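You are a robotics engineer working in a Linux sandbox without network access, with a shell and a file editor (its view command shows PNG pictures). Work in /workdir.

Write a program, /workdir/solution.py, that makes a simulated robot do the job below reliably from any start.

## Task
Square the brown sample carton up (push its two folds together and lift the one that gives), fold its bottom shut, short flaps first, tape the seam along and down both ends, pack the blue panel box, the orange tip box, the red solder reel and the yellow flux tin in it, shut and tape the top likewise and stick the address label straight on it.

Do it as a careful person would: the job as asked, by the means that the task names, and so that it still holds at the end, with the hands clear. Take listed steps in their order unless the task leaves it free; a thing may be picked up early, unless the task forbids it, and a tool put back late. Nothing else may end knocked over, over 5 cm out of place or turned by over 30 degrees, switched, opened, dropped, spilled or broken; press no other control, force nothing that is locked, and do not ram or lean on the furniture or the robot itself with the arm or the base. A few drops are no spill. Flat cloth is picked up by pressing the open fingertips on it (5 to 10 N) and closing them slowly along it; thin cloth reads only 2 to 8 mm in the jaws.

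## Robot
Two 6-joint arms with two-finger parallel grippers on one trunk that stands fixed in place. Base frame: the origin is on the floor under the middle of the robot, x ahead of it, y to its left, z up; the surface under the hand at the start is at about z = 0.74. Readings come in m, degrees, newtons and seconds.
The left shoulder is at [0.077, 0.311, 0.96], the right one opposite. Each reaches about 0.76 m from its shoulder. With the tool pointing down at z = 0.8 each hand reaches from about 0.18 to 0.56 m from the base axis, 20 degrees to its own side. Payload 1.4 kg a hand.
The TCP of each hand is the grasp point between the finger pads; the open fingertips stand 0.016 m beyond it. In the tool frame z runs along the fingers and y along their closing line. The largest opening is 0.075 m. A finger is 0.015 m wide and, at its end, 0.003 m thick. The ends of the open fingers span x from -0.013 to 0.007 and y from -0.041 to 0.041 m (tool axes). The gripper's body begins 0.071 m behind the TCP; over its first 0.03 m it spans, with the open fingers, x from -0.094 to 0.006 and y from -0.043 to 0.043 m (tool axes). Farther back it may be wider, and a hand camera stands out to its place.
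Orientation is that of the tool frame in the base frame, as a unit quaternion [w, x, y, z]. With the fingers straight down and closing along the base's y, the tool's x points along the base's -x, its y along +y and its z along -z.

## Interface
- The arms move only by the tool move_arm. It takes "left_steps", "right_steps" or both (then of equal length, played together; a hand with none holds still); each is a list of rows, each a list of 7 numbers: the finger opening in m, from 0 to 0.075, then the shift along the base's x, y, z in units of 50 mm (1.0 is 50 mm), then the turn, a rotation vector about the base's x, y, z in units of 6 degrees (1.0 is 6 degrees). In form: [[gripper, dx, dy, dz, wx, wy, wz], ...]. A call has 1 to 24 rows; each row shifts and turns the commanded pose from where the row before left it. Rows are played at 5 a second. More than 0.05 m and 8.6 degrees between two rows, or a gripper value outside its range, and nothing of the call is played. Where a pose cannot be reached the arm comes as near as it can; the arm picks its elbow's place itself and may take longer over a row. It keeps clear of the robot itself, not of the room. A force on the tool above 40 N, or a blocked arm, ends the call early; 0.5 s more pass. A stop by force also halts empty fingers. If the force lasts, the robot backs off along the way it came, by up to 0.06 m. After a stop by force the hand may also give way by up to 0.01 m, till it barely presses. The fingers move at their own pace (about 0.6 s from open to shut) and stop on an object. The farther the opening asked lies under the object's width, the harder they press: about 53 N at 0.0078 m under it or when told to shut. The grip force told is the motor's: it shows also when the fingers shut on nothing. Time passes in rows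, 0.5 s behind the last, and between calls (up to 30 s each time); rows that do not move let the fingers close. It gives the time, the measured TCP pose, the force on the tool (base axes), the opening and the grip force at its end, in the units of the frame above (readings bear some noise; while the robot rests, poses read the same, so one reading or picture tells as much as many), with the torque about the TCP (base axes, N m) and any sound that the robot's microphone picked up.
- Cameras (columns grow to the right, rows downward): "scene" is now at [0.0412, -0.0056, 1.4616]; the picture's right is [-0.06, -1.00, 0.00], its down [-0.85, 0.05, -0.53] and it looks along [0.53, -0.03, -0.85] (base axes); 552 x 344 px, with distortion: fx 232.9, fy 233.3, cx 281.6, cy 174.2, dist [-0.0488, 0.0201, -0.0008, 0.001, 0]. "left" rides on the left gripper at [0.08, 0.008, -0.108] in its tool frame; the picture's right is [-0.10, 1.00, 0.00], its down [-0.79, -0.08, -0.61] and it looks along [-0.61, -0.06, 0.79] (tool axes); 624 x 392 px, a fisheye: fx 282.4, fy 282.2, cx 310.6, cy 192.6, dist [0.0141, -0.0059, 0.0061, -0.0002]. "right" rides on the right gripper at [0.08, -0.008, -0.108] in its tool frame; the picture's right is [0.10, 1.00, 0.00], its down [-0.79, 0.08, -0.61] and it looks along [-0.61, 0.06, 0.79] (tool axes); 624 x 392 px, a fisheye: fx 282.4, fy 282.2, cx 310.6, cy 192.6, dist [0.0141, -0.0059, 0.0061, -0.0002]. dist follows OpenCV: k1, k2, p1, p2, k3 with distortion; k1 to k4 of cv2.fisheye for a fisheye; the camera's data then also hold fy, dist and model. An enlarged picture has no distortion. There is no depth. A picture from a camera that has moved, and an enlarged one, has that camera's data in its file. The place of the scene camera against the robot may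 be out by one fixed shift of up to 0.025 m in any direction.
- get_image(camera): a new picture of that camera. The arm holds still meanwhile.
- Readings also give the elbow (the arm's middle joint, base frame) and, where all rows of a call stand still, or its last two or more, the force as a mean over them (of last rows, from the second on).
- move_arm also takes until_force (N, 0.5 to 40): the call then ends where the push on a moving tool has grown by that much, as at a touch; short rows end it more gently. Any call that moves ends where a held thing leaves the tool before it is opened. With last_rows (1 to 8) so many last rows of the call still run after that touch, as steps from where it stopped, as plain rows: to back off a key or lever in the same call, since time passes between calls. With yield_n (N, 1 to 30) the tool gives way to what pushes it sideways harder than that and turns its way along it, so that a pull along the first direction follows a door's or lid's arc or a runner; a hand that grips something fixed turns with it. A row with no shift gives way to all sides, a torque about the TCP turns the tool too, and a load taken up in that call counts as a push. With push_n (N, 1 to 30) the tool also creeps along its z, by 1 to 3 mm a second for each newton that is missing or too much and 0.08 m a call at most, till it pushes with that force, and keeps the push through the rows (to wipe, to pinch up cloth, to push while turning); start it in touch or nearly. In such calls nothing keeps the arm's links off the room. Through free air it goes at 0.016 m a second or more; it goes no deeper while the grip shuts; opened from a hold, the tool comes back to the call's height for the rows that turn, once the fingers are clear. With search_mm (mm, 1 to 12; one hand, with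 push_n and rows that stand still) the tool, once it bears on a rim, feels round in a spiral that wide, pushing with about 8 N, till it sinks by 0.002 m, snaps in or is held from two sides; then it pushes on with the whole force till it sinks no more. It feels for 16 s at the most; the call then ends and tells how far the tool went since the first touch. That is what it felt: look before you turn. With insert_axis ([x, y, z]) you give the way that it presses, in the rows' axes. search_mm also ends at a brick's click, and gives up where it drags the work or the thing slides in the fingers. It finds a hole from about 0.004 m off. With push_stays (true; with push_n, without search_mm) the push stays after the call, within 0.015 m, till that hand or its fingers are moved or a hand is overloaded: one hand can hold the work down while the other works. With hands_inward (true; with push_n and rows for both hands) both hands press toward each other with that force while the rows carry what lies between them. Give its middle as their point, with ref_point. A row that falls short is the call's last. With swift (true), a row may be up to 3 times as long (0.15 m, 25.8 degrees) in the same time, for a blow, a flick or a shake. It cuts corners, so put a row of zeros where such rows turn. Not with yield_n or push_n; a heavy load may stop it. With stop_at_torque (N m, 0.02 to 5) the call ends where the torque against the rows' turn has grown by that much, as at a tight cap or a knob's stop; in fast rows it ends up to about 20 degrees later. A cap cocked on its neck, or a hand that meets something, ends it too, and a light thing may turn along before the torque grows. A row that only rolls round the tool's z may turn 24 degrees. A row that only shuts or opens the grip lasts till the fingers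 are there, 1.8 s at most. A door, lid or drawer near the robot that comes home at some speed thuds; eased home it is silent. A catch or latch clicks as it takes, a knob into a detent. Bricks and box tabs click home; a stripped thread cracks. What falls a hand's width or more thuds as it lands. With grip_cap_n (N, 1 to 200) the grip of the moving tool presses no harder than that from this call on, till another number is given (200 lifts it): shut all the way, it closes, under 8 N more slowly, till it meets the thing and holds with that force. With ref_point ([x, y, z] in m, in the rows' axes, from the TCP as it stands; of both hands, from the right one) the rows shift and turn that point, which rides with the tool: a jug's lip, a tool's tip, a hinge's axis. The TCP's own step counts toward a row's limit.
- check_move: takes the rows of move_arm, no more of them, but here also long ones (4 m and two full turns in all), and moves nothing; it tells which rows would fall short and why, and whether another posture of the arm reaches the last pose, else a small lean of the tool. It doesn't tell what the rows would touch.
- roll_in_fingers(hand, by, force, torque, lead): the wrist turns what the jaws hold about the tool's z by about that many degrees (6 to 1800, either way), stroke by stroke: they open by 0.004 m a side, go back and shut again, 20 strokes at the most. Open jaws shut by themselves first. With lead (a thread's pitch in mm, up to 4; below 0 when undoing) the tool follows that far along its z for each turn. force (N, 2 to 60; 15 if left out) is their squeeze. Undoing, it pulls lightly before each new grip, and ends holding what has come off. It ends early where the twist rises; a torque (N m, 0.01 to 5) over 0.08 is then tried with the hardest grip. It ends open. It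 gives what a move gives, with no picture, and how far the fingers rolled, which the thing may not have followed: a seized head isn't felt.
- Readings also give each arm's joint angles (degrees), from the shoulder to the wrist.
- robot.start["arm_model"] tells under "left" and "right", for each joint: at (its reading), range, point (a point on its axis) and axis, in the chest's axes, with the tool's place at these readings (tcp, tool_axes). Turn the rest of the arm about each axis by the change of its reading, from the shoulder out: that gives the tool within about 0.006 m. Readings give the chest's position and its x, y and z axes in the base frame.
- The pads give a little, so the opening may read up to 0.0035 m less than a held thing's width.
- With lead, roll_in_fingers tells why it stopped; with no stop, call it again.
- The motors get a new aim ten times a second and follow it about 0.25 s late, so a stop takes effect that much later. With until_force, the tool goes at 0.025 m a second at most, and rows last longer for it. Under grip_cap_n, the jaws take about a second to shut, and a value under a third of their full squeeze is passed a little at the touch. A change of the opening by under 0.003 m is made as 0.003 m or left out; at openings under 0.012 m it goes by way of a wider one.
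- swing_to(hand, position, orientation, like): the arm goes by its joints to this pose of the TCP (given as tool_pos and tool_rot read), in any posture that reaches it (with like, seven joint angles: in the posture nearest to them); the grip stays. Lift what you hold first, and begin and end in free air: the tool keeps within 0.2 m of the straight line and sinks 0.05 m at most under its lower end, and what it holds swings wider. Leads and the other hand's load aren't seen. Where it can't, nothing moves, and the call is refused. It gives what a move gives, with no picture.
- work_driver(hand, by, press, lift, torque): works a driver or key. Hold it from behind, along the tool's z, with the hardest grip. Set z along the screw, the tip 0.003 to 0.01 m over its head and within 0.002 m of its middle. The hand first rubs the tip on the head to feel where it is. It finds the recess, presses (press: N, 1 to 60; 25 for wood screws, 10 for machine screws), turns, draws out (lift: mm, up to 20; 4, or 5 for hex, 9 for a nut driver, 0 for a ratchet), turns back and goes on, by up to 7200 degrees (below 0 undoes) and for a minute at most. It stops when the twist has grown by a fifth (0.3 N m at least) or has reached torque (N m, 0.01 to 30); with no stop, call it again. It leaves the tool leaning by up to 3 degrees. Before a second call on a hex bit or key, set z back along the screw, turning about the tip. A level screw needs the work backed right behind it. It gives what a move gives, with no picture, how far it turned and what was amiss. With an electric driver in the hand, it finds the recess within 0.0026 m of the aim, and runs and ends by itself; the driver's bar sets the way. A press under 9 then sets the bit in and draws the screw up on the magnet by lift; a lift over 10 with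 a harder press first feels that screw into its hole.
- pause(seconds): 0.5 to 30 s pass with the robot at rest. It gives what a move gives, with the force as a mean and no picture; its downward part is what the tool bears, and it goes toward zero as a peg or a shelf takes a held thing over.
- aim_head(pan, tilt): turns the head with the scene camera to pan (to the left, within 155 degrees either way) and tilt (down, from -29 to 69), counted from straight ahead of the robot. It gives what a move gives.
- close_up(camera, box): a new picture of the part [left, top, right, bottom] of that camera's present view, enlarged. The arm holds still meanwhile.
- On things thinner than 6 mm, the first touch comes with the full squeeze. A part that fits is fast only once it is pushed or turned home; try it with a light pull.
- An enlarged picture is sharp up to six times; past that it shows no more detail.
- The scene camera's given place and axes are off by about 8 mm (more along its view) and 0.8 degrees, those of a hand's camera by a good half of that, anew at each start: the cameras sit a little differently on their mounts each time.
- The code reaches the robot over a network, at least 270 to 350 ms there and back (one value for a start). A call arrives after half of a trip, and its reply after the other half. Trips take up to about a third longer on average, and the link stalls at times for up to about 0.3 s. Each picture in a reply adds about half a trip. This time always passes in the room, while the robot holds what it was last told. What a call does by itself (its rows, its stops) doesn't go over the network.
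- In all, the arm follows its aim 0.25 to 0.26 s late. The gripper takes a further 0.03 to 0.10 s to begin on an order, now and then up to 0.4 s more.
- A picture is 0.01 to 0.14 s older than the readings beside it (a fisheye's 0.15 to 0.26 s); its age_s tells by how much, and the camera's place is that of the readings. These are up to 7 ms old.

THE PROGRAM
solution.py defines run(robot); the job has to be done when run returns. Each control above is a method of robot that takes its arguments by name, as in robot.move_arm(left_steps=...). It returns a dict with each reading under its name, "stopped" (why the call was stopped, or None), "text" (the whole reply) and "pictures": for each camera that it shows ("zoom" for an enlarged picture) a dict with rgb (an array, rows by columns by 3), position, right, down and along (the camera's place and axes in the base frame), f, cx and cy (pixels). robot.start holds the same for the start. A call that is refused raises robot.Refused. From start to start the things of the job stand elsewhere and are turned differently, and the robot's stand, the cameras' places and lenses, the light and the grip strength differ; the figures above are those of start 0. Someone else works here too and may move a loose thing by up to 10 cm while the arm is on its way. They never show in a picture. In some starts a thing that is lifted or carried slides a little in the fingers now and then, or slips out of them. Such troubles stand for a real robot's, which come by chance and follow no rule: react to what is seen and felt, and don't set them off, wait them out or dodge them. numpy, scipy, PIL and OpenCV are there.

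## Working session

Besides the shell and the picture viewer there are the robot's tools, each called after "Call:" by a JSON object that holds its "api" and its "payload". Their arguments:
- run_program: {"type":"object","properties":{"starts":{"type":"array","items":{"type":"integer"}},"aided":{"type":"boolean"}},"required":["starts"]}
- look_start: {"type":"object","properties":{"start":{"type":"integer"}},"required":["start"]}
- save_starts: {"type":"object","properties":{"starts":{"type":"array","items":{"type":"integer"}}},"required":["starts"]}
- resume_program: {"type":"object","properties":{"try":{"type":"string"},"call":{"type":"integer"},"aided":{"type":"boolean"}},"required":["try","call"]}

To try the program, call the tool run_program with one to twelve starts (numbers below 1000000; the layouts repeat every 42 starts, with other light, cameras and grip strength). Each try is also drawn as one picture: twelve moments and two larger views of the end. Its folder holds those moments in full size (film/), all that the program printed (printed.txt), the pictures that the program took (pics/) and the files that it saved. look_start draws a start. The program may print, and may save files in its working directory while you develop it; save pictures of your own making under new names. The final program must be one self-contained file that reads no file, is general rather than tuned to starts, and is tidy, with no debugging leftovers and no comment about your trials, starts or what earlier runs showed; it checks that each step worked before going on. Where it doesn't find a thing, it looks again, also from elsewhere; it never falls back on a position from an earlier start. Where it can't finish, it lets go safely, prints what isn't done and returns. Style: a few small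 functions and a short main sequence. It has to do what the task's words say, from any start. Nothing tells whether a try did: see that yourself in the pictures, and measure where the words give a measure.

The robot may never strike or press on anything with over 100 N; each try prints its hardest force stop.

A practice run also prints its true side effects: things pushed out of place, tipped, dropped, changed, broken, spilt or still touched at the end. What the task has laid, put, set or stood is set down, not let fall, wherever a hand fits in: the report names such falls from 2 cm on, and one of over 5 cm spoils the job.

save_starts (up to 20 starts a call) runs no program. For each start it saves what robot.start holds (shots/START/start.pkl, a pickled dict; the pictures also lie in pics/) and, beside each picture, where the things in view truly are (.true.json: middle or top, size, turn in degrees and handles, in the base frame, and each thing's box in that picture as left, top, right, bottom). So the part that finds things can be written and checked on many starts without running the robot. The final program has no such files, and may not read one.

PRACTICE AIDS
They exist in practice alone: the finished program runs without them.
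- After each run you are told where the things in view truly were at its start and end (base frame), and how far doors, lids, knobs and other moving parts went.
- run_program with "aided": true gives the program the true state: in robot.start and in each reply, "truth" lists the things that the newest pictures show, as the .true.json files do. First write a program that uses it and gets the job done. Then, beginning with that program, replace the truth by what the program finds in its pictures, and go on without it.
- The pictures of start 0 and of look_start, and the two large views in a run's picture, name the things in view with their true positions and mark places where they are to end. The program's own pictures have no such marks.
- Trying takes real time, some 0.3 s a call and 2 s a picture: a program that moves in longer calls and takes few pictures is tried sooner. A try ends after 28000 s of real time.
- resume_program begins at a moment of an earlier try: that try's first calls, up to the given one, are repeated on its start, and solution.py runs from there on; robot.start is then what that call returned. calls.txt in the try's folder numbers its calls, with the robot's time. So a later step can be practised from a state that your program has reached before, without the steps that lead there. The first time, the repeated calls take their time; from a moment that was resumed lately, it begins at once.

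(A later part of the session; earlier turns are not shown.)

View /workdir/view/t.png

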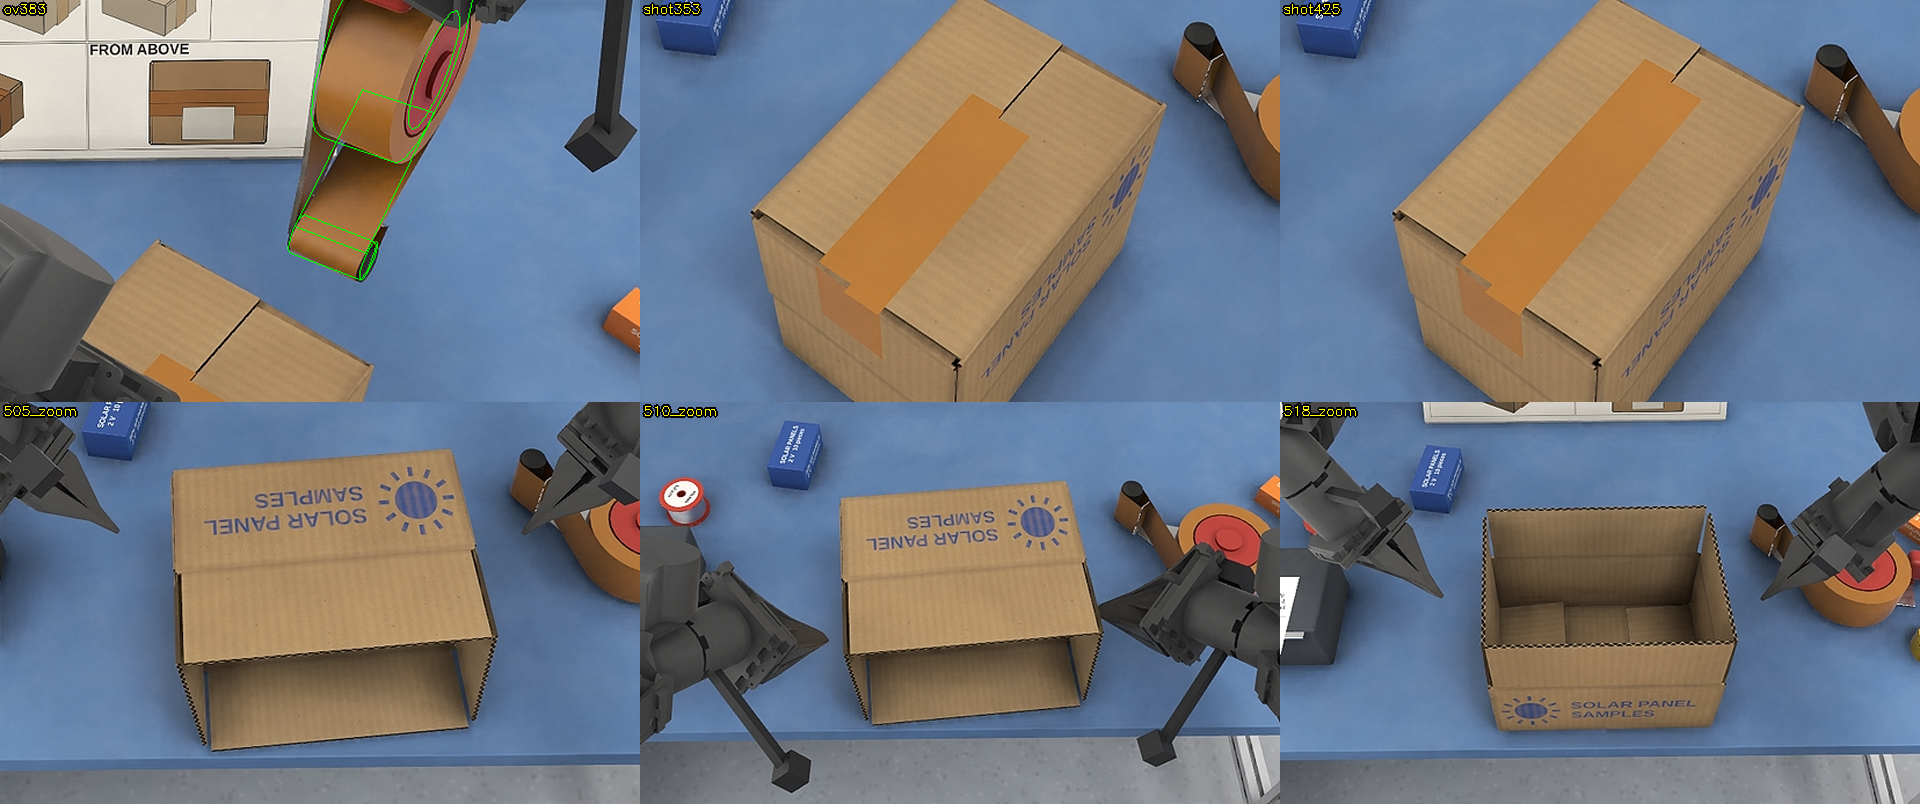

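```bash
cd /workdir; wc -l src/*.py dev/*.py; cat src/j_tape.py src/i_gun.py
```

```text
   282 src/a_geom.py
   203 src/b_arms.py
   154 src/c_see.py
   136 src/d_things.py
   180 src/e_bench.py
   173 src/f_square.py
   119 src/g_carry.py
    63 src/h_flaps.py
    82 src/i_gun.py
    93 src/j_tape.py
     1 dev/_state.py
    42 dev/base.py
     9 dev/c1.py
    15 dev/col.py
   150 dev/dbg.py
    20 dev/e1.py
    11 dev/e10.py
    15 dev/e11.py
    22 dev/e12.py
    14 dev/e13.py
    15 dev/e14.py
     8 dev/e15.py
    12 dev/e16.py
    18 dev/e17.py
    10 dev/e18.py
    16 dev/e19.py
     9 dev/e2.py
    35 dev/e20.py
    17 dev/e21.py
     7 dev/e22.py
    10 dev/e23.py
    25 dev/e3.py
    18 dev/e4.py
    26 dev/e5.py
    16 dev/e6.py
    21 dev/e7.py
    16 dev/e8.py
    20 dev/e9.py
     8 dev/ed.py
    26 dev/fake.py
    19 dev/k1.py
     8 dev/k2.py
    30 dev/lay.py
    12 dev/lib.py
     8 dev/names.py
    27 dev/offline.py
    61 dev/old_h_flaps.py
    16 dev/ortho.py
    21 dev/ov.py
   300 dev/rig.py
    33 dev/s1.py
    27 dev/s2.py
    31 dev/s3.py
    30 dev/s4.py
     2 dev/scene0.py
    14 dev/t1.py
    20 dev/t2.py
    40 dev/t3.py
    15 dev/t4.py
    20 dev/tile.py
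    19 dev/x1.py
     7 dev/x2.py
     3 dev/x3.py
     4 dev/x4.py
    11 dev/x5.py
  2895 total


# ---------------------------------------------------------------- taping

def on_top(bench, spot, x=0., y=0., z=0.):
    return spot.at(x, y, bench.kinds[CARTON].rim + .0035 + z)


def holding_shut(bench, spot):
    """The left fingers, astride the seam toward its left end, close both long flaps and hold them down."""
    def way(hand, tilt):
        def aim(angle):
            width = min(.075, 2 * (.0765 - .056 * sin(angle) + .003 * cos(angle)))
            return Aim(on_top(bench, spot, -.075, 0, .056 * cos(angle)), leaning(-spot.axes[:, 0], tilt), width, TIP + .006 * X)
        return [aim(45).moved(.06 * Z), aim(45).moved(.01 * Z),
                *(aim(angle).pressing(NONE, -5 * Z) for angle in (55, 65, 75, 85)), aim(90).pressing(-12 * Z)]
    return either(way, bench.obstacles(CARTON), (42, 34, 26), hands=['left'])[0]


def rolling(bench, spot, x, z, push=NONE):
    """The gun upright, its roller at this place over the seam."""
    axes = spot.axes @ np.column_stack([-Z, X, -Y])
    return TO_TAPE.aim(on_top(bench, spot, x, 0, z), axes, ROLLER).pressing(spot.axes @ push, GUN_WEIGHT)


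def roller_error(bench):
    """The level shift from where the scene camera sees the held gun's roller to where the arm reads it."""
    arms = bench.arms
    roller, axes = arms.point('right', arms.aim['right'].at), arms.pose('right')[1] @ TO_TAPE.axes.T
    view, parts = bench.close(roller + .04 * Z, .12), Gun().looks(Spot(0, 0, 0))

    def looks(values):
        turned = rot(roller - view.origin, values[2]) @ axes
        return [(colours, [roller - vec(*values[:2], 0) + (solid - TABLE * Z - ROLLER) @ turned.T for solid in solids])
                for colours, solids in parts]

    guesses = list(product(np.linspace(-.03, .03, 5), np.linspace(-.03, .03, 5), [0]))
    values = view.fit(looks, guesses, np.array([(.002, 0, 0), (0, .002, 0), (0, 0, 1), (0, .002, 1), (0, .002, -1)]))
    return vec(*values[:2], 0)


def roll_tape(bench, spot):
    """Rolls tape up the right end wall, feels where that ends, goes on along the seam to past its middle, and parts it."""
    arms, error = bench.arms, np.zeros(3)

    def roll(x, z, push=NONE):
        """Returns how far the roller went on along its push."""
        aim = rolling(bench, spot, x, z, push).moved(error)
        if not arms.follow({'right': aim}, within=.003, limit=9, tries=1 if push.any() else 4):
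            raise Trouble('the tape gun was stopped')
        along = aim.push / max(norm(push), 1)
        give = (arms.point('right', aim.at) - aim.point) @ along
        error[:] += give * along
        return give

    roll(.175, -.015)
    error += roller_error(bench)
    roll(.16, -.055)
    roll(.14, -.055)
    for z in (-.055, -.055, -.055, -.045, -.035, -.025):
        roll(.126, z, -3.5 * X)
    over = 0.
    while over < .014:
        z += .005
        over = max(0., over + roll(.126, z, -3.5 * X))
        if z > .045:
            raise Trouble('the roller does not come over the corner')
    error += over * spot.axes[:, 0] + (z - .0145) * Z
    for x in np.linspace(.12 - over, -.022, 8):
        roll(x, .0125, -6 * Z)
    for z in (.06, .14):
        roll(-.015, z)


def lay_strip(bench):
    arms = bench.arms
    bring(bench, -40)
    bench.park('left')
    rest = take_gun(bench, TO_TAPE)
    bench.approach(CARTON, lambda spot: [{'right': rolling(bench, spot, .18, .03)}])
    arms.follow(*bench.approach(CARTON, lambda spot: holding_shut(bench, spot)), limit=12, tries=2)
    bench.spots[CARTON] = bench.spots[CARTON]._replace(bend=90)
    roll_tape(bench, bench.find(CARTON))
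    arms.withdraw('left')
    put_gun(bench, TO_TAPE, rest)
    bench.park()
    bench.find(CARTON)


def tape_seam(bench):
    lay_strip(bench)
    bench.spots[CARTON] = bench.spots[CARTON].shifted(turn=-180)
    lay_strip(bench)


# ---------------------------------------------------------------- handling the tape gun

ROLLER, BALANCE, GUN_WEIGHT = vec(.141, -.05, .029), vec(.015, 0, .026), 4 * Z
GUN_BALLS = np.vstack([beads((-.14, -.017, .029), (-.02, -.017, .029), .018, 6),
                       beads((.09, -.03, .029), ROLLER, .026, 2),
                       np.c_[vec(.037, .0075, .029) + .028 * spin(2, np.arange(0, 360, 60))[..., 0], np.full(6, .031)]])
TO_MOVE = [Hold(vec(x, -.017, .029), frame(vec(sin(slant), 0, -cos(slant)), -X))
           for x, slant in ((-.06, 18), (-.068, 8), (-.076, 0), (-.088, -10))]
TO_TAPE = Hold(vec(-.05, -.017, .025), frame(vec(sin(10), 0, -cos(10)), X))     # the wrist half a turn round


def over_gun(hold, spot, height, grip=0.):
    return hold.aim(spot.at(*BALANCE) + height * Z, spot.axes, BALANCE, grip)


def holds_gun(bench):
    return .016 < bench.arms.width('right') < .03


def take_gun(bench, hold):
    """Lifts the gun by its handle, and returns where it lay."""
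    arms = bench.arms
    for _ in range(4):
        stages = bench.approach(GUN, lambda spot: [{'right': over_gun(hold, spot, up, .06)} for up in (.09, .035, 0)])
        arms.follow(*stages, within=.003, limit=8)
        arms.grip('right', 0)
        arms.wait(.5)
        if holds_gun(bench):
            spot = bench.spots.pop(GUN)
            arms.load['right'] = hold.load(GUN_BALLS)
            arms.glide(*({'right': over_gun(hold, spot, up).pressing(NONE, GUN_WEIGHT)} for up in (.01, .09)), step=.01)
            return spot
        arms.let_go('right', .06)
    raise Trouble('the tape gun cannot be gripped')


def put_gun(bench, hold, spot):
    arms = bench.arms
    above, near = ({'right': over_gun(hold, spot, up).pressing(NONE, GUN_WEIGHT)} for up in (.1, .025))
    bench.go(above)
    arms.follow(near)
    arms.glide({'right': over_gun(hold, spot, -.002)}, step=.005)
    arms.let_go('right', .06, .08)
    del arms.load['right']
    bench.spots[GUN] = spot
    bench.find(GUN)


def gun_rest(bench):
    """A free spot off to the right, where the gun lies so that the hand can take it either way round."""
    def room(spot):
        balls = placed(GUN_BALLS, spot.at(), spot.axes)
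        free = min(box.gap(balls).min() for box in bench.furniture[1:] + bench.things(GUN) + TRUNK)
        on_table = min(balls[4:, 0].min() - bench.near, balls[4:, 1].min() - bench.right) - .03
        aside = (np.linalg.norm((balls[:, :2] - (.42, 0)) * (.7, 1), axis=1) - balls[:, 3]).min()
        return min(free / .035, 1) + min(on_table / .02, 0) + 4 * min(aside, .34)

    def ease(spot):
        aims = [over_gun(hold, spot, up, .06) for hold in (TO_MOVE[1], TO_TAPE) for up in (0, .1)]
        return comfort('right', aims, bench.obstacles(GUN)).min()

    spots = [Spot(x, y, angle_of(x - .06, y + .3) + turn) for x in np.arange(.22, .56, .02)
             for y in np.arange(-.6, -.15, .025) for turn in (70, 85, 100, -70, -85, -100)]
    return max(sorted(spots, key=room)[-600:], key=lambda spot: room(spot) + 2 * min(ease(spot), .6))


def easiest_hold(bench, *spots):
    """The hold that suits the gun best at all these spots, and its score."""
    scores = [comfort('right', [over_gun(hold, spot, up, .06) for spot in spots for up in (0, .09)],
                      bench.obstacles(GUN)).min().clip(max=.7) for hold in TO_MOVE]
    return TO_MOVE[np.argmax(scores)], max(scores)


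def move_gun(bench, goal):
    for _ in range(3):
        if easiest_hold(bench, bench.spots[GUN])[1] < .4:
            drag(bench, GUN, vec(.037, .0075, .058), .045 * X, 12)      # the handle is too near the trunk
    hold = easiest_hold(bench, bench.spots[GUN], goal)[0]
    take_gun(bench, hold)
    put_gun(bench, hold, goal)
```

```bash
cd /workdir; cat src/b_arms.py; cat dev/dbg.py; cat dev/x4.py; cat dev/res dev/lg
```

```text
# ---------------------------------------------------------------- moving the arms

MOST_LEAD = vec(7, 7, 7, 25, 25, 12)
MOST_LAG = .105                                         # farther behind its command, an arm counts as blocked


class Arms:
    """Moves the soft arms: by checked ways through free air, and with feedback where they touch."""

    def __init__(self, robot):
        self.robot = robot
        self.reading = robot.start
        self.sent = {hand: (*self.pose(hand), min(.075, self.width(hand))) for hand in SIDE}
        self.lead = {hand: np.zeros(6) for hand in SIDE}       # how far the joints' commands run ahead
        self.aim = {}
        self.load = {}                                         # balls of what a hand holds
        self.unsure = set()                                    # hands whose commanded pose a stop has changed
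        self.sounds = ''
        self.random = np.random.default_rng(0)

    def call(self, name, **arguments):
        reply = getattr(self.robot, name)(**arguments)
        if 't' in reply:
            self.reading = reply
            self.sounds += ''.join(line for line in reply['text'].split('\n') if line.startswith('heard'))
        return reply

    def pose(self, hand):
        return vec(*self.reading[hand + '_tool_pos']), from_quaternion(self.reading[hand + '_tool_rot'])

    def point(self, hand, at=TIP):
        tcp, axes = self.pose(hand)
        return tcp + axes @ at

    def width(self, hand):
        return self.reading[hand + '_gripper_width']

    def play(self, paths, step, **options):
        """Runs each hand through its list of (tcp, axes, opening); False if that was cut short."""
        rows, poses = {hand: [] for hand in paths}, {hand: [] for hand in paths}
        last = {hand: self.sent[hand] for hand in paths}
        for stage in zip(*paths.values()):
            stage = dict(zip(paths, stage))
            moves = {hand: (to[0] - last[hand][0], rotvec(to[1] @ last[hand][1].T)) for hand, to in stage.items()}
            count = max(max(norm(shift), norm(turn) * .3) for shift, turn in moves.values()) // step + 1
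            for hand, (shift, turn) in moves.items():
                tcp, axes, grip = last[hand]
                for part in np.arange(1, count + 1) / count:
                    opening = float(np.clip(grip + part * (stage[hand][2] - grip), 0, .075))
                    rows[hand].append([opening, *map(float, np.r_[shift / .05, np.degrees(turn) / 6] / count)])
                    poses[hand].append((tcp + part * shift, cv2.Rodrigues(part * turn)[0] @ axes, opening))
            last = stage
        for first in range(0, len(rows[hand]), 24):
            reply = self.call('move_arm', **{h + '_steps': rows[h][first:first + 24] for h in paths}, **options)
            stopped = reply['stopped'] or 'out of reach' in reply['text']
            for hand in paths:
                end = poses[hand][:first + 24][-1]
                self.sent[hand] = (*self.pose(hand), end[2]) if stopped else end
            if stopped:
                self.unsure |= set(paths)
                return False
        return True

    def command(self, hand, aim):
        """The pose to ask for so that the hand comes to its aim and presses there."""
        q = joints(hand, aim)
        jac = jacobian(hand, q, aim.at)[:3]
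        strain = jac.T @ (aim.push + aim.drag) / STIFFNESS
        strain = np.degrees(strain) / max(1, norm(jac @ strain) / MOST_LAG)
        return (*forward(hand, np.clip(q + self.lead[hand] + strain, LOW + .5, HIGH - .5))[:2], aim.grip)

    def glide(self, *stages, step=.015, **options):
        """Straight from one stage ({hand: aim}) to the next, without feedback."""
        self.aim.update(stages[-1])
        return self.play({hand: [self.command(hand, stage[hand]) for stage in stages] for hand in stages[0]},
                         step, **options)

    def correct(self, hand, aim, limit):
        """Adds to the lead what the hand lags behind its aim, except along its push. Returns that lag."""
        tcp, axes = self.pose(hand)
        lag = shift = aim.point - tcp - axes @ aim.at
        jac = jacobian(hand, joints(hand, aim), aim.at)
        if aim.push.any():
            along = unit(aim.push)
            spring = along @ np.linalg.inv(jac[:3] / STIFFNESS @ jac[:3].T)
            shift = lag - along * (spring @ lag) / (spring @ along)
            lag = lag - along * (lag @ along)
        lead = self.lead[hand] + .8 * np.degrees(np.linalg.solve(jac, np.r_[shift, rotvec(aim.axes @ axes.T)]))
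        force = np.linalg.lstsq(jac[:3].T / FRICTION[:, None], STIFFNESS * np.radians(lead) / FRICTION, rcond=None)[0]
        self.lead[hand] = lead / max(1, norm(force) / limit, *np.abs(lead) / MOST_LEAD)
        return norm(lag)

    def follow(self, *stages, within=.004, limit=14, tries=3, step=.012, most=1.):
        """From stage to stage with feedback, straining by `limit` newtons at most.

        False as soon as a hand is stopped, or stays farther than `most` from its aim.
        """
        for stage in stages:
            for _ in range(tries):
                if not self.glide(stage, step=step):
                    return False
                lag = max(self.correct(hand, aim, limit) for hand, aim in stage.items())
                if lag < within:
                    break
            if lag > most:
                return False
        return True

    def grip(self, hand, width, **options):
        self.aim[hand] = self.aim[hand].opened(width)
        self.play({hand: [(*self.sent[hand][:2], width)]}, 1, **options)

    def let_go(self, hand, width, back=.06):
        """Eases off where the hand is, opens it, and draws it back along its fingers."""
        tcp, axes = self.pose(hand)
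        self.lead[hand] = np.zeros(6)
        self.glide({hand: Aim(tcp, axes, self.aim[hand].grip, NONE)})
        self.grip(hand, width)
        self.glide({hand: self.aim[hand].moved(-back * axes[:, 2])})

    def withdraw(self, *hands, back=.09):
        """Eases off and draws the hands back along their fingers, all at once."""
        here = {hand: Aim(*self.pose(hand), self.aim[hand].grip, NONE) for hand in hands}
        self.lead.update({hand: np.zeros(6) for hand in hands})
        self.glide(here, {hand: aim.moved(-back * aim.axes[:, 2]) for hand, aim in here.items()})

    def stroke(self, *stages, step=.008):
        """Glides through the stages, and draws back if that is cut short."""
        done = self.glide(*stages, step=step)
        if not done:
            self.withdraw(*stages[0])
        return done

    def wait(self, seconds):
        self.call('pause', seconds=seconds)

    def tool_balls(self, hand, width):
        return np.vstack([hand_balls(width), *([self.load[hand]] if hand in self.load else [])])

    def apart(self, hand, q, width):
        """The gap to the other arm, at each of the joint angles q."""
        other = OTHER[hand]
        balls = arm_balls(hand, q, self.tool_balls(hand, width))[..., None, :]
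        still = arm_balls(other, inverse(other, *self.pose(other)), self.tool_balls(other, self.width(other)))
        return (np.linalg.norm(balls[..., :3] - still[:, :3], axis=-1) - balls[..., 3] - still[:, 3]).min((-1, -2))

    def clearance(self, hand, q, width, obstacles):
        """The least gap to the obstacles, the trunk and the other arm, at each of the joint angles q."""
        balls = arm_balls(hand, q, self.tool_balls(hand, width))
        return np.min([self.apart(hand, q, width), *(box.gap(balls).min(-1) for box in obstacles + TRUNK)], 0)

    def plan(self, hand, aim, obstacles):
        """A short way in joint angles that keeps off everything, or None."""
        start, goal = inverse(hand, *self.pose(hand)), joints(hand, aim)
        width = max(aim.grip, self.width(hand))
        ends = self.clearance(hand, np.array([start, goal]), width, obstacles) - .004

        def route(vias):
            nodes = [start, *vias, goal]
            return np.vstack([np.linspace(a, b, int(np.abs((b - a) * vec(1, 1, 1, .6, .6, .4)).max() / 2.5) + 2)[1:]
                              for a, b in zip(nodes, nodes[1:])])

        def free(way, margin):
            run = np.linalg.norm(np.diff(forward(hand, way)[0], axis=0, prepend=self.pose(hand)[0][None]), axis=1).cumsum()
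            need = np.minimum(margin, np.minimum(ends[0] + run / 6, ends[1] + (run[-1] - run) / 6))
            return all((self.clearance(hand, way[part], width, obstacles) > need[part]).all()
                       for part in (slice(2, None, 5), slice(None)))

        if free(route([]), .035):
            return route([])
        for margin, spread in ((.035, 12), (.03, 25), (.015, 15), (.015, 40)):
            tries = [np.clip(start + np.outer(np.sort(self.random.random(count)), goal - start)
                             + self.random.normal(0, spread, (count, 6)) - vec(0, spread / 2, 0, 0, 0, 0),
                             LOW + 5, HIGH - 5) for count in (1, 2) * 100]
            for way in sorted(map(route, tries), key=len):
                if free(way, margin):
                    return way
        return None

    def travel(self, hand, aim, obstacles):
        """Takes one hand through free air to its aim."""
        for _ in range(3):
            way = self.plan(hand, aim, obstacles)
            if way is None:
                raise Trouble('no free way for the %s arm' % hand)
            self.lead[hand], self.aim[hand] = np.zeros(6), aim
            tcps, axes, _ = forward(hand, np.clip(way[::-2][::-1], LOW + .5, HIGH - .5))
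            if self.play({hand: [(*pose, aim.grip) for pose in zip(tcps, axes)]}, .04):
                return self.settle(hand)
        raise Trouble('the %s arm was stopped on its way' % hand)

    def settle(self, hand):
        """After a stop, tells the robot afresh which pose is commanded."""
        if hand in self.unsure:
            tcp, axes, _ = self.sent[hand]
            try:
                self.call('swing_to', hand=hand, position=list(map(float, tcp)), orientation=to_quaternion(axes),
                          like=self.reading[hand + '_joint angles'])
                self.unsure.discard(hand)
            except self.robot.Refused:
                pass


# ---- development hooks
import pickle, time, traceback
np.set_printoptions(precision=4, suppress=True, linewidth=220)
class D: n=0; warn=0; truth={}; fresh={}; pics=[]; hist={}; t=0; keep=0; tag=''
def log(*a):
    s=' '.join(str(np.round(x,4)) if isinstance(x,(np.ndarray,float)) else '(%.3f,%.3f,%.0f,%.0f)'%x if isinstance(x,Spot) else str(x) for x in a)
    open('log.txt','a').write(s+'\n')
def mm(v): return np.round(np.asarray(v)*1000).astype(int)
_call=Arms.call
def call(s,name,**k):
    r=_call(s,name,**k); D.n+=1; D.t=r.get('t',D.t)
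    T={t['name'].replace('brown sample carton','C'):t for t in r.get('truth',[])}
    if r.get('pictures'):
        D.fresh=T; D.truth.update(T)
        if D.keep:
            for pic in r['pictures'].values(): D.pics.append(dict(n=D.n,tag=D.tag,pic=pic,truth=T,reading={k:v for k,v in s.reading.items() if k not in('pictures','text','truth','arm_model')}))
    extra=[l for l in r['text'].split('\n') if not l.startswith(('left_','right_','chest','head','t: ','left joints','right joints','truth','stops so far','hardest press'))]
    if extra and name not in('close_up','get_image') and extra!=['heard: rip']: D.warn+=1; D.warn<40 and log('  !',D.n,name,str(extra).replace('; the commanded pose is now the measured one','').replace(' (the readings are from after the stop)','').replace(', approached as far as the arm can','')[:200])
    return r
Arms.call=call
def st(a,tag=''):
    o=[f'#{D.n} t={D.t}',tag]
    for h in SIDE:
        if h in a.aim: o+=[h[0].upper(),mm(a.point(h,a.aim[h].at)),'e',mm(a.point(h,a.aim[h].at)-a.aim[h].point),'F',np.round(a.reading[h+'_ft_force']).astype(int),'w',a.width(h)]
    log(*o)
def ct():
    c=D.fresh.get('C'); o=[]
    if c: o+=['C',c['centre'],c['yaw'],c['tilt']]
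    o+=[''.join(w[0] for w in k.split()[1:])+'=%d'%t['now'] for k,t in sorted(D.fresh.items()) if 'now' in t]
    log('    true',*o)
def dump(): pickle.dump(D.pics,open('pics.pkl','wb'))
def true_spot(name,T=None):
    T=T or D.truth; t=T.get({CARTON:'C',GUN:'red tape gun'}.get(name,name))
    if not t: return None
    s=Spot(*t['centre'][:2],t['yaw'])
    return s.shifted(.075) if name==CARTON else s
def errors(b):
    o=[]
    for n,s in b.spots.items():
        t=true_spot(n); p=b.kinds[n].period
        o.append(n.split()[-1]+(' ?' if not t else ' %d,%d,%d'%(*mm(s.at()-t.at())[:2],wrap(s.yaw-t.yaw,p) if p else 0)))
    return ' | '.join(o)
def mark(b,name):
    a=b.arms; robot=a.robot; a.robot=None; a.reading={k:v for k,v in a.reading.items() if k not in('pictures','truth','arm_model')}
    w=b.whole; keep=w.colour,w.picture; w.colour=np.zeros(w.colour.shape,np.uint8); w.picture={k:v for k,v in w.picture.items() if k!='rgb'}
    det=b.__dict__.pop('detail',None)
    import io,zlib
    class P(pickle.Pickler):
        def persistent_id(s,o): return o.__name__ if isinstance(o,type) and globals().get(o.__name__) is o else None
    f=io.BytesIO(); P(f).dump((D.n,b)); D.hist[name]=(D.n,zlib.compress(f.getvalue())); a.robot=robot; w.colour,w.picture=keep; b.detail=det
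    pickle.dump(D.hist,open('state.pkl','wb')); log('== %s  call %d  t=%.0f'%(name,D.n,D.t))
def unmark(blob,robot=None):
    import io,zlib
    class U(pickle.Unpickler):
        def persistent_load(s,n): return globals()[n]
    D.n,b=U(io.BytesIO(zlib.decompress(blob))).load(); b.arms.robot=robot; return b
def carton_truth(b):
    T=D.fresh; k=b.kinds[CARTON]; c=T.get('C')
    if not c: return None
    if isinstance(k,Flat): return true_spot(CARTON,T)
    if isinstance(k,Tube): return Spot(*c['centre'][:2],c['yaw'])
    t=T.get('C inside')
    if 'C left wall' in T and 'C right wall' in T:
        l,r=vec(*T['C left wall']['centre']),vec(*T['C right wall']['centre']); return Spot(*((l+r)/2)[:2],angle_of(*(r-l)[:2]))
    if t: return Spot(*t['top'][:2],t['yaw'])
_find=Bench.find
def find(b,name):
    s=_find(b,name); t=carton_truth(b) if name==CARTON else true_spot(name,D.fresh); p=b.kinds[name].period
    o=['#%d t=%.0f'%(D.n,D.t),'find',name.split()[-1],'(%.3f,%.3f,%.0f,%.0f)'%s,'m%.2f'%b.misfit]
    if t: o+=['err %d,%d,%d'%(*mm(s.at()-t.at())[:2],wrap(s.yaw-t.yaw,p) if p else 0)]
    if name==CARTON and D.fresh: o+=['tilt',D.fresh.get('C',{}).get('tilt')]+[''.join(w[0] for w in k.split()[1:])+'=%d'%t['now'] for k,t in sorted(D.fresh.items()) if 'now' in t]
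    log(*o); return s
Bench.find=find
_match=Bench.match
def match(b,name,*a):
    s=_match(b,name,*a)
    if s is None: log('   no match',name,'m%.2f'%b.misfit)
    return s
Bench.match=match
def V(f,v=1):
    def g(b):
        D.verbose=v
        try: f(b)
        finally: D.verbose=0
    return g
_together=together
def together(way,*a,**k):
    r=_together(way,*a,**k)
    if r[1]<.4 and 'at_folds' not in way.__qualname__: log('  low comfort',way.__qualname__.split('.')[0],'%.2f'%r[1])
    return r
_either=either
def either(way,*a,**k):
    r=_either(way,*a,**k)
    if r[1]<.4: log('  low comfort',way.__qualname__.split('.')[0],'%.2f'%r[1])
    return r
def peek(b,tag='',point=None,half=.19):
    b.close(b.spots[CARTON].at(z=.1) if point is None else point,half); st(b.arms,tag); ct()
RESUME=None
def steps(robot,STEPS):
    import base64
    global RESUME
    t=time.time(); b=None; names=[n for n,_ in STEPS]
    try:
        if RESUME:
            def off(e):
                r=unmark(base64.b64decode(e[1])).arms.reading
                return sum(norm(vec(*r[k])-robot.start[k]) for k in('left_tool_pos','right_tool_pos'))+1e-4*abs(r['t']-robot.start.get('t',0))
            RESUME=min(RESUME,key=off)
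            b=unmark(base64.b64decode(RESUME[1]),robot); b.arms.reading={**b.arms.reading,**robot.start}; STEPS=STEPS[names.index(RESUME[0])+1:] if RESUME[0] in names else STEPS
        else: b=Bench(Arms(robot)); b.calibrate(); b.survey(); log(b.fix,'edges',mm([b.near,b.back,b.left,b.right])); mark(b,'survey')
        for name,f in STEPS:
            D.tag=name; D.b=b; f(b); mark(b,name)
    except Exception: log(traceback.format_exc()[-700:])
    log('real %.0f sim %.0f calls %d'%(time.time()-t,D.t,D.n)); dump()
def why(hand,aims,obstacles,load=None):
    c=comfort(hand,aims,obstacles,load); i=int(c.argmin()); aim=aims[i]; q=joints(hand,aim); m=np.minimum(q-LOW,HIGH-q)
    if m.min()/14<=c[i]+1e-6: return '%s[%d] %.2f J%d=%.0f'%(hand[0],i,c[i],m.argmin()+1,q[m.argmin()])
    best=min(obstacles+TRUNK,key=lambda box: comfort(hand,[aim],[box],load)[0]+1e-6*(box is not TRUNK[0])); tool=hand_balls(aim.grip)
    if load is not None: tool=np.vstack([tool,load])
    B=arm_balls(hand,q,tool); g=best.gap(B); k=int((g+np.r_[np.full(13,-.03),-np.minimum(.2*(TIP[2]-tool[:,2]),.022)]).argmin())
    return '%s[%d] %.2f %s gap %d to %s'%(hand[0],i,c[i],'link%d'%k if k<13 else 'tool%s'%mm(tool[k-13,:3]),g[k]*1000,mm(best.middle))
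_glide=Arms.glide
def glide(a,*S,**k):
    if D.split and len(S)>1: return all([glide(a,s,**k) for s in S])
    r=_glide(a,*S,**k); s=S[-1]
    if D.verbose>1: D.b.close(D.b.spots[CARTON].at(z=.08),.2)
    if D.verbose:
        o=['#%d'%D.n]
        for h in s: o+=[h[0].upper(),mm(a.point(h,s[h].at)-s[h].point),np.round(a.reading[h+'_ft_force']).astype(int),'w%d'%(a.width(h)*1000)]
        for h in s if D.joints else (): o+=['q',np.round(joints(h,s[h])).astype(int),np.round(np.delete(a.reading[h+'_joint angles'],2)).astype(int),'lead',np.round(a.lead[h],1)]
        if D.verbose>1: o+=[mm(D.fresh.get('C',{}).get('centre',[0,0])[:2]),D.fresh.get('C',{}).get('yaw'),D.fresh.get('C',{}).get('tilt')]+[''.join(w[0] for w in k.split()[1:])+'=%d'%t['now'] for k,t in sorted(D.fresh.items()) if 'now' in t and abs(t['now'])>1.5]
        if D.zs: o+=['%s=%d'%(''.join(w[0] for w in k.split()),round(t['centre'][2]*1000-740)) for k,t in sorted(D.fresh.items()) if k.startswith('C ') and 'centre' in t]
        log(*o)
    return r
Arms.glide=glide; D.verbose=0; D.joints=0; D.split=0; D.zs=0
def overlay(view,looks,name):
    im=view.picture['rgb'][...,::-1].copy()
    for c,solids in looks:
        for s in solids: cv2.polylines(im,[cv2.convexHull(view.project(s).astype(np.int32))],True,(0,255,0),1)
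    cv2.imwrite(name,im)
_fit=View.fit
def fit(v,looks,*a):
    r=_fit(v,looks,*a)
    if 'roller_error' in looks.__qualname__: overlay(v,looks(r),'ov%d.png'%D.n); log('   roller',mm(r[:2]),r[2])
    return r
View.fit=fit
def flip(b): b.spots[CARTON]=b.spots[CARTON].shifted(turn=-180)
def shot(b,half=.13): b.close(b.spots[CARTON].at(z=.12),half); cv2.imwrite('shot%d.png'%D.n,b.detail.picture['rgb'][...,::-1])
def run(robot):
    D.keep=1
    steps(robot,[('strip',0),('round',lambda b:(flip(b),bring(b,-40),b.park(),shot(b))),('strip2',lambda b:(lay_strip(b),shot(b))),('back',lambda b: bring(b,-90)),
      ('tip1',V(lambda b: tip_over(b, WIDTH, LYING.size[1], -.045, .113, LYING),2)),('tip2',V(lambda b: tip_over(b, LYING.size[1], WIDTH, -.024, WIDTH / 2, Standing(UPRIGHT, 'short')),2))])
#!/bin/bash
# res "<run prefix>:<mark> ..." <runner files...>: solution.py that goes on from any of these marks
cd /workdir; P=$1; shift
python3 - $P <<'PY'
import sys,pickle,base64,glob
o=[]
for a in sys.argv[1:]:
    r,m=a.split(':'); R=sorted(glob.glob('runs/'+r+'*'))[0]
    n,blob,*t=pickle.load(open(R+'/state.pkl','rb'))[m]
    o.append((m,base64.b64encode(blob).decode())); print(R,m,'call',n)
open('dev/_state.py','w').write('RESUME=%r\n'%(o,))
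PY
dev/mk dev/dbg.py dev/_state.py "$@"
#!/bin/bash
# lg <run prefix> <from mark or -> [lines]: the log from that mark on
cd /workdir; for d in runs/$1*; do echo $d; if [ "${2:--}" = - ]; then cat $d/log.txt; else sed -n "/== $2 /,\$p" $d/log.txt; fi | grep -v -E '^ +(File|D.tag|~|raise|steps|Traceback)|^Traceback|^$' | sed -E 's/ [a-z]{2,3}f=-?[01]\b//g; s/ +/ /g; s/\[ /[/g; s/ w 0.0( |$)/ /g; s/; the commanded pose is now the measured one//; s/ bw=[0-9]+//; s/ rw=[0-9]+//' | cut -c1-170 | head -${3:-60}; done
```

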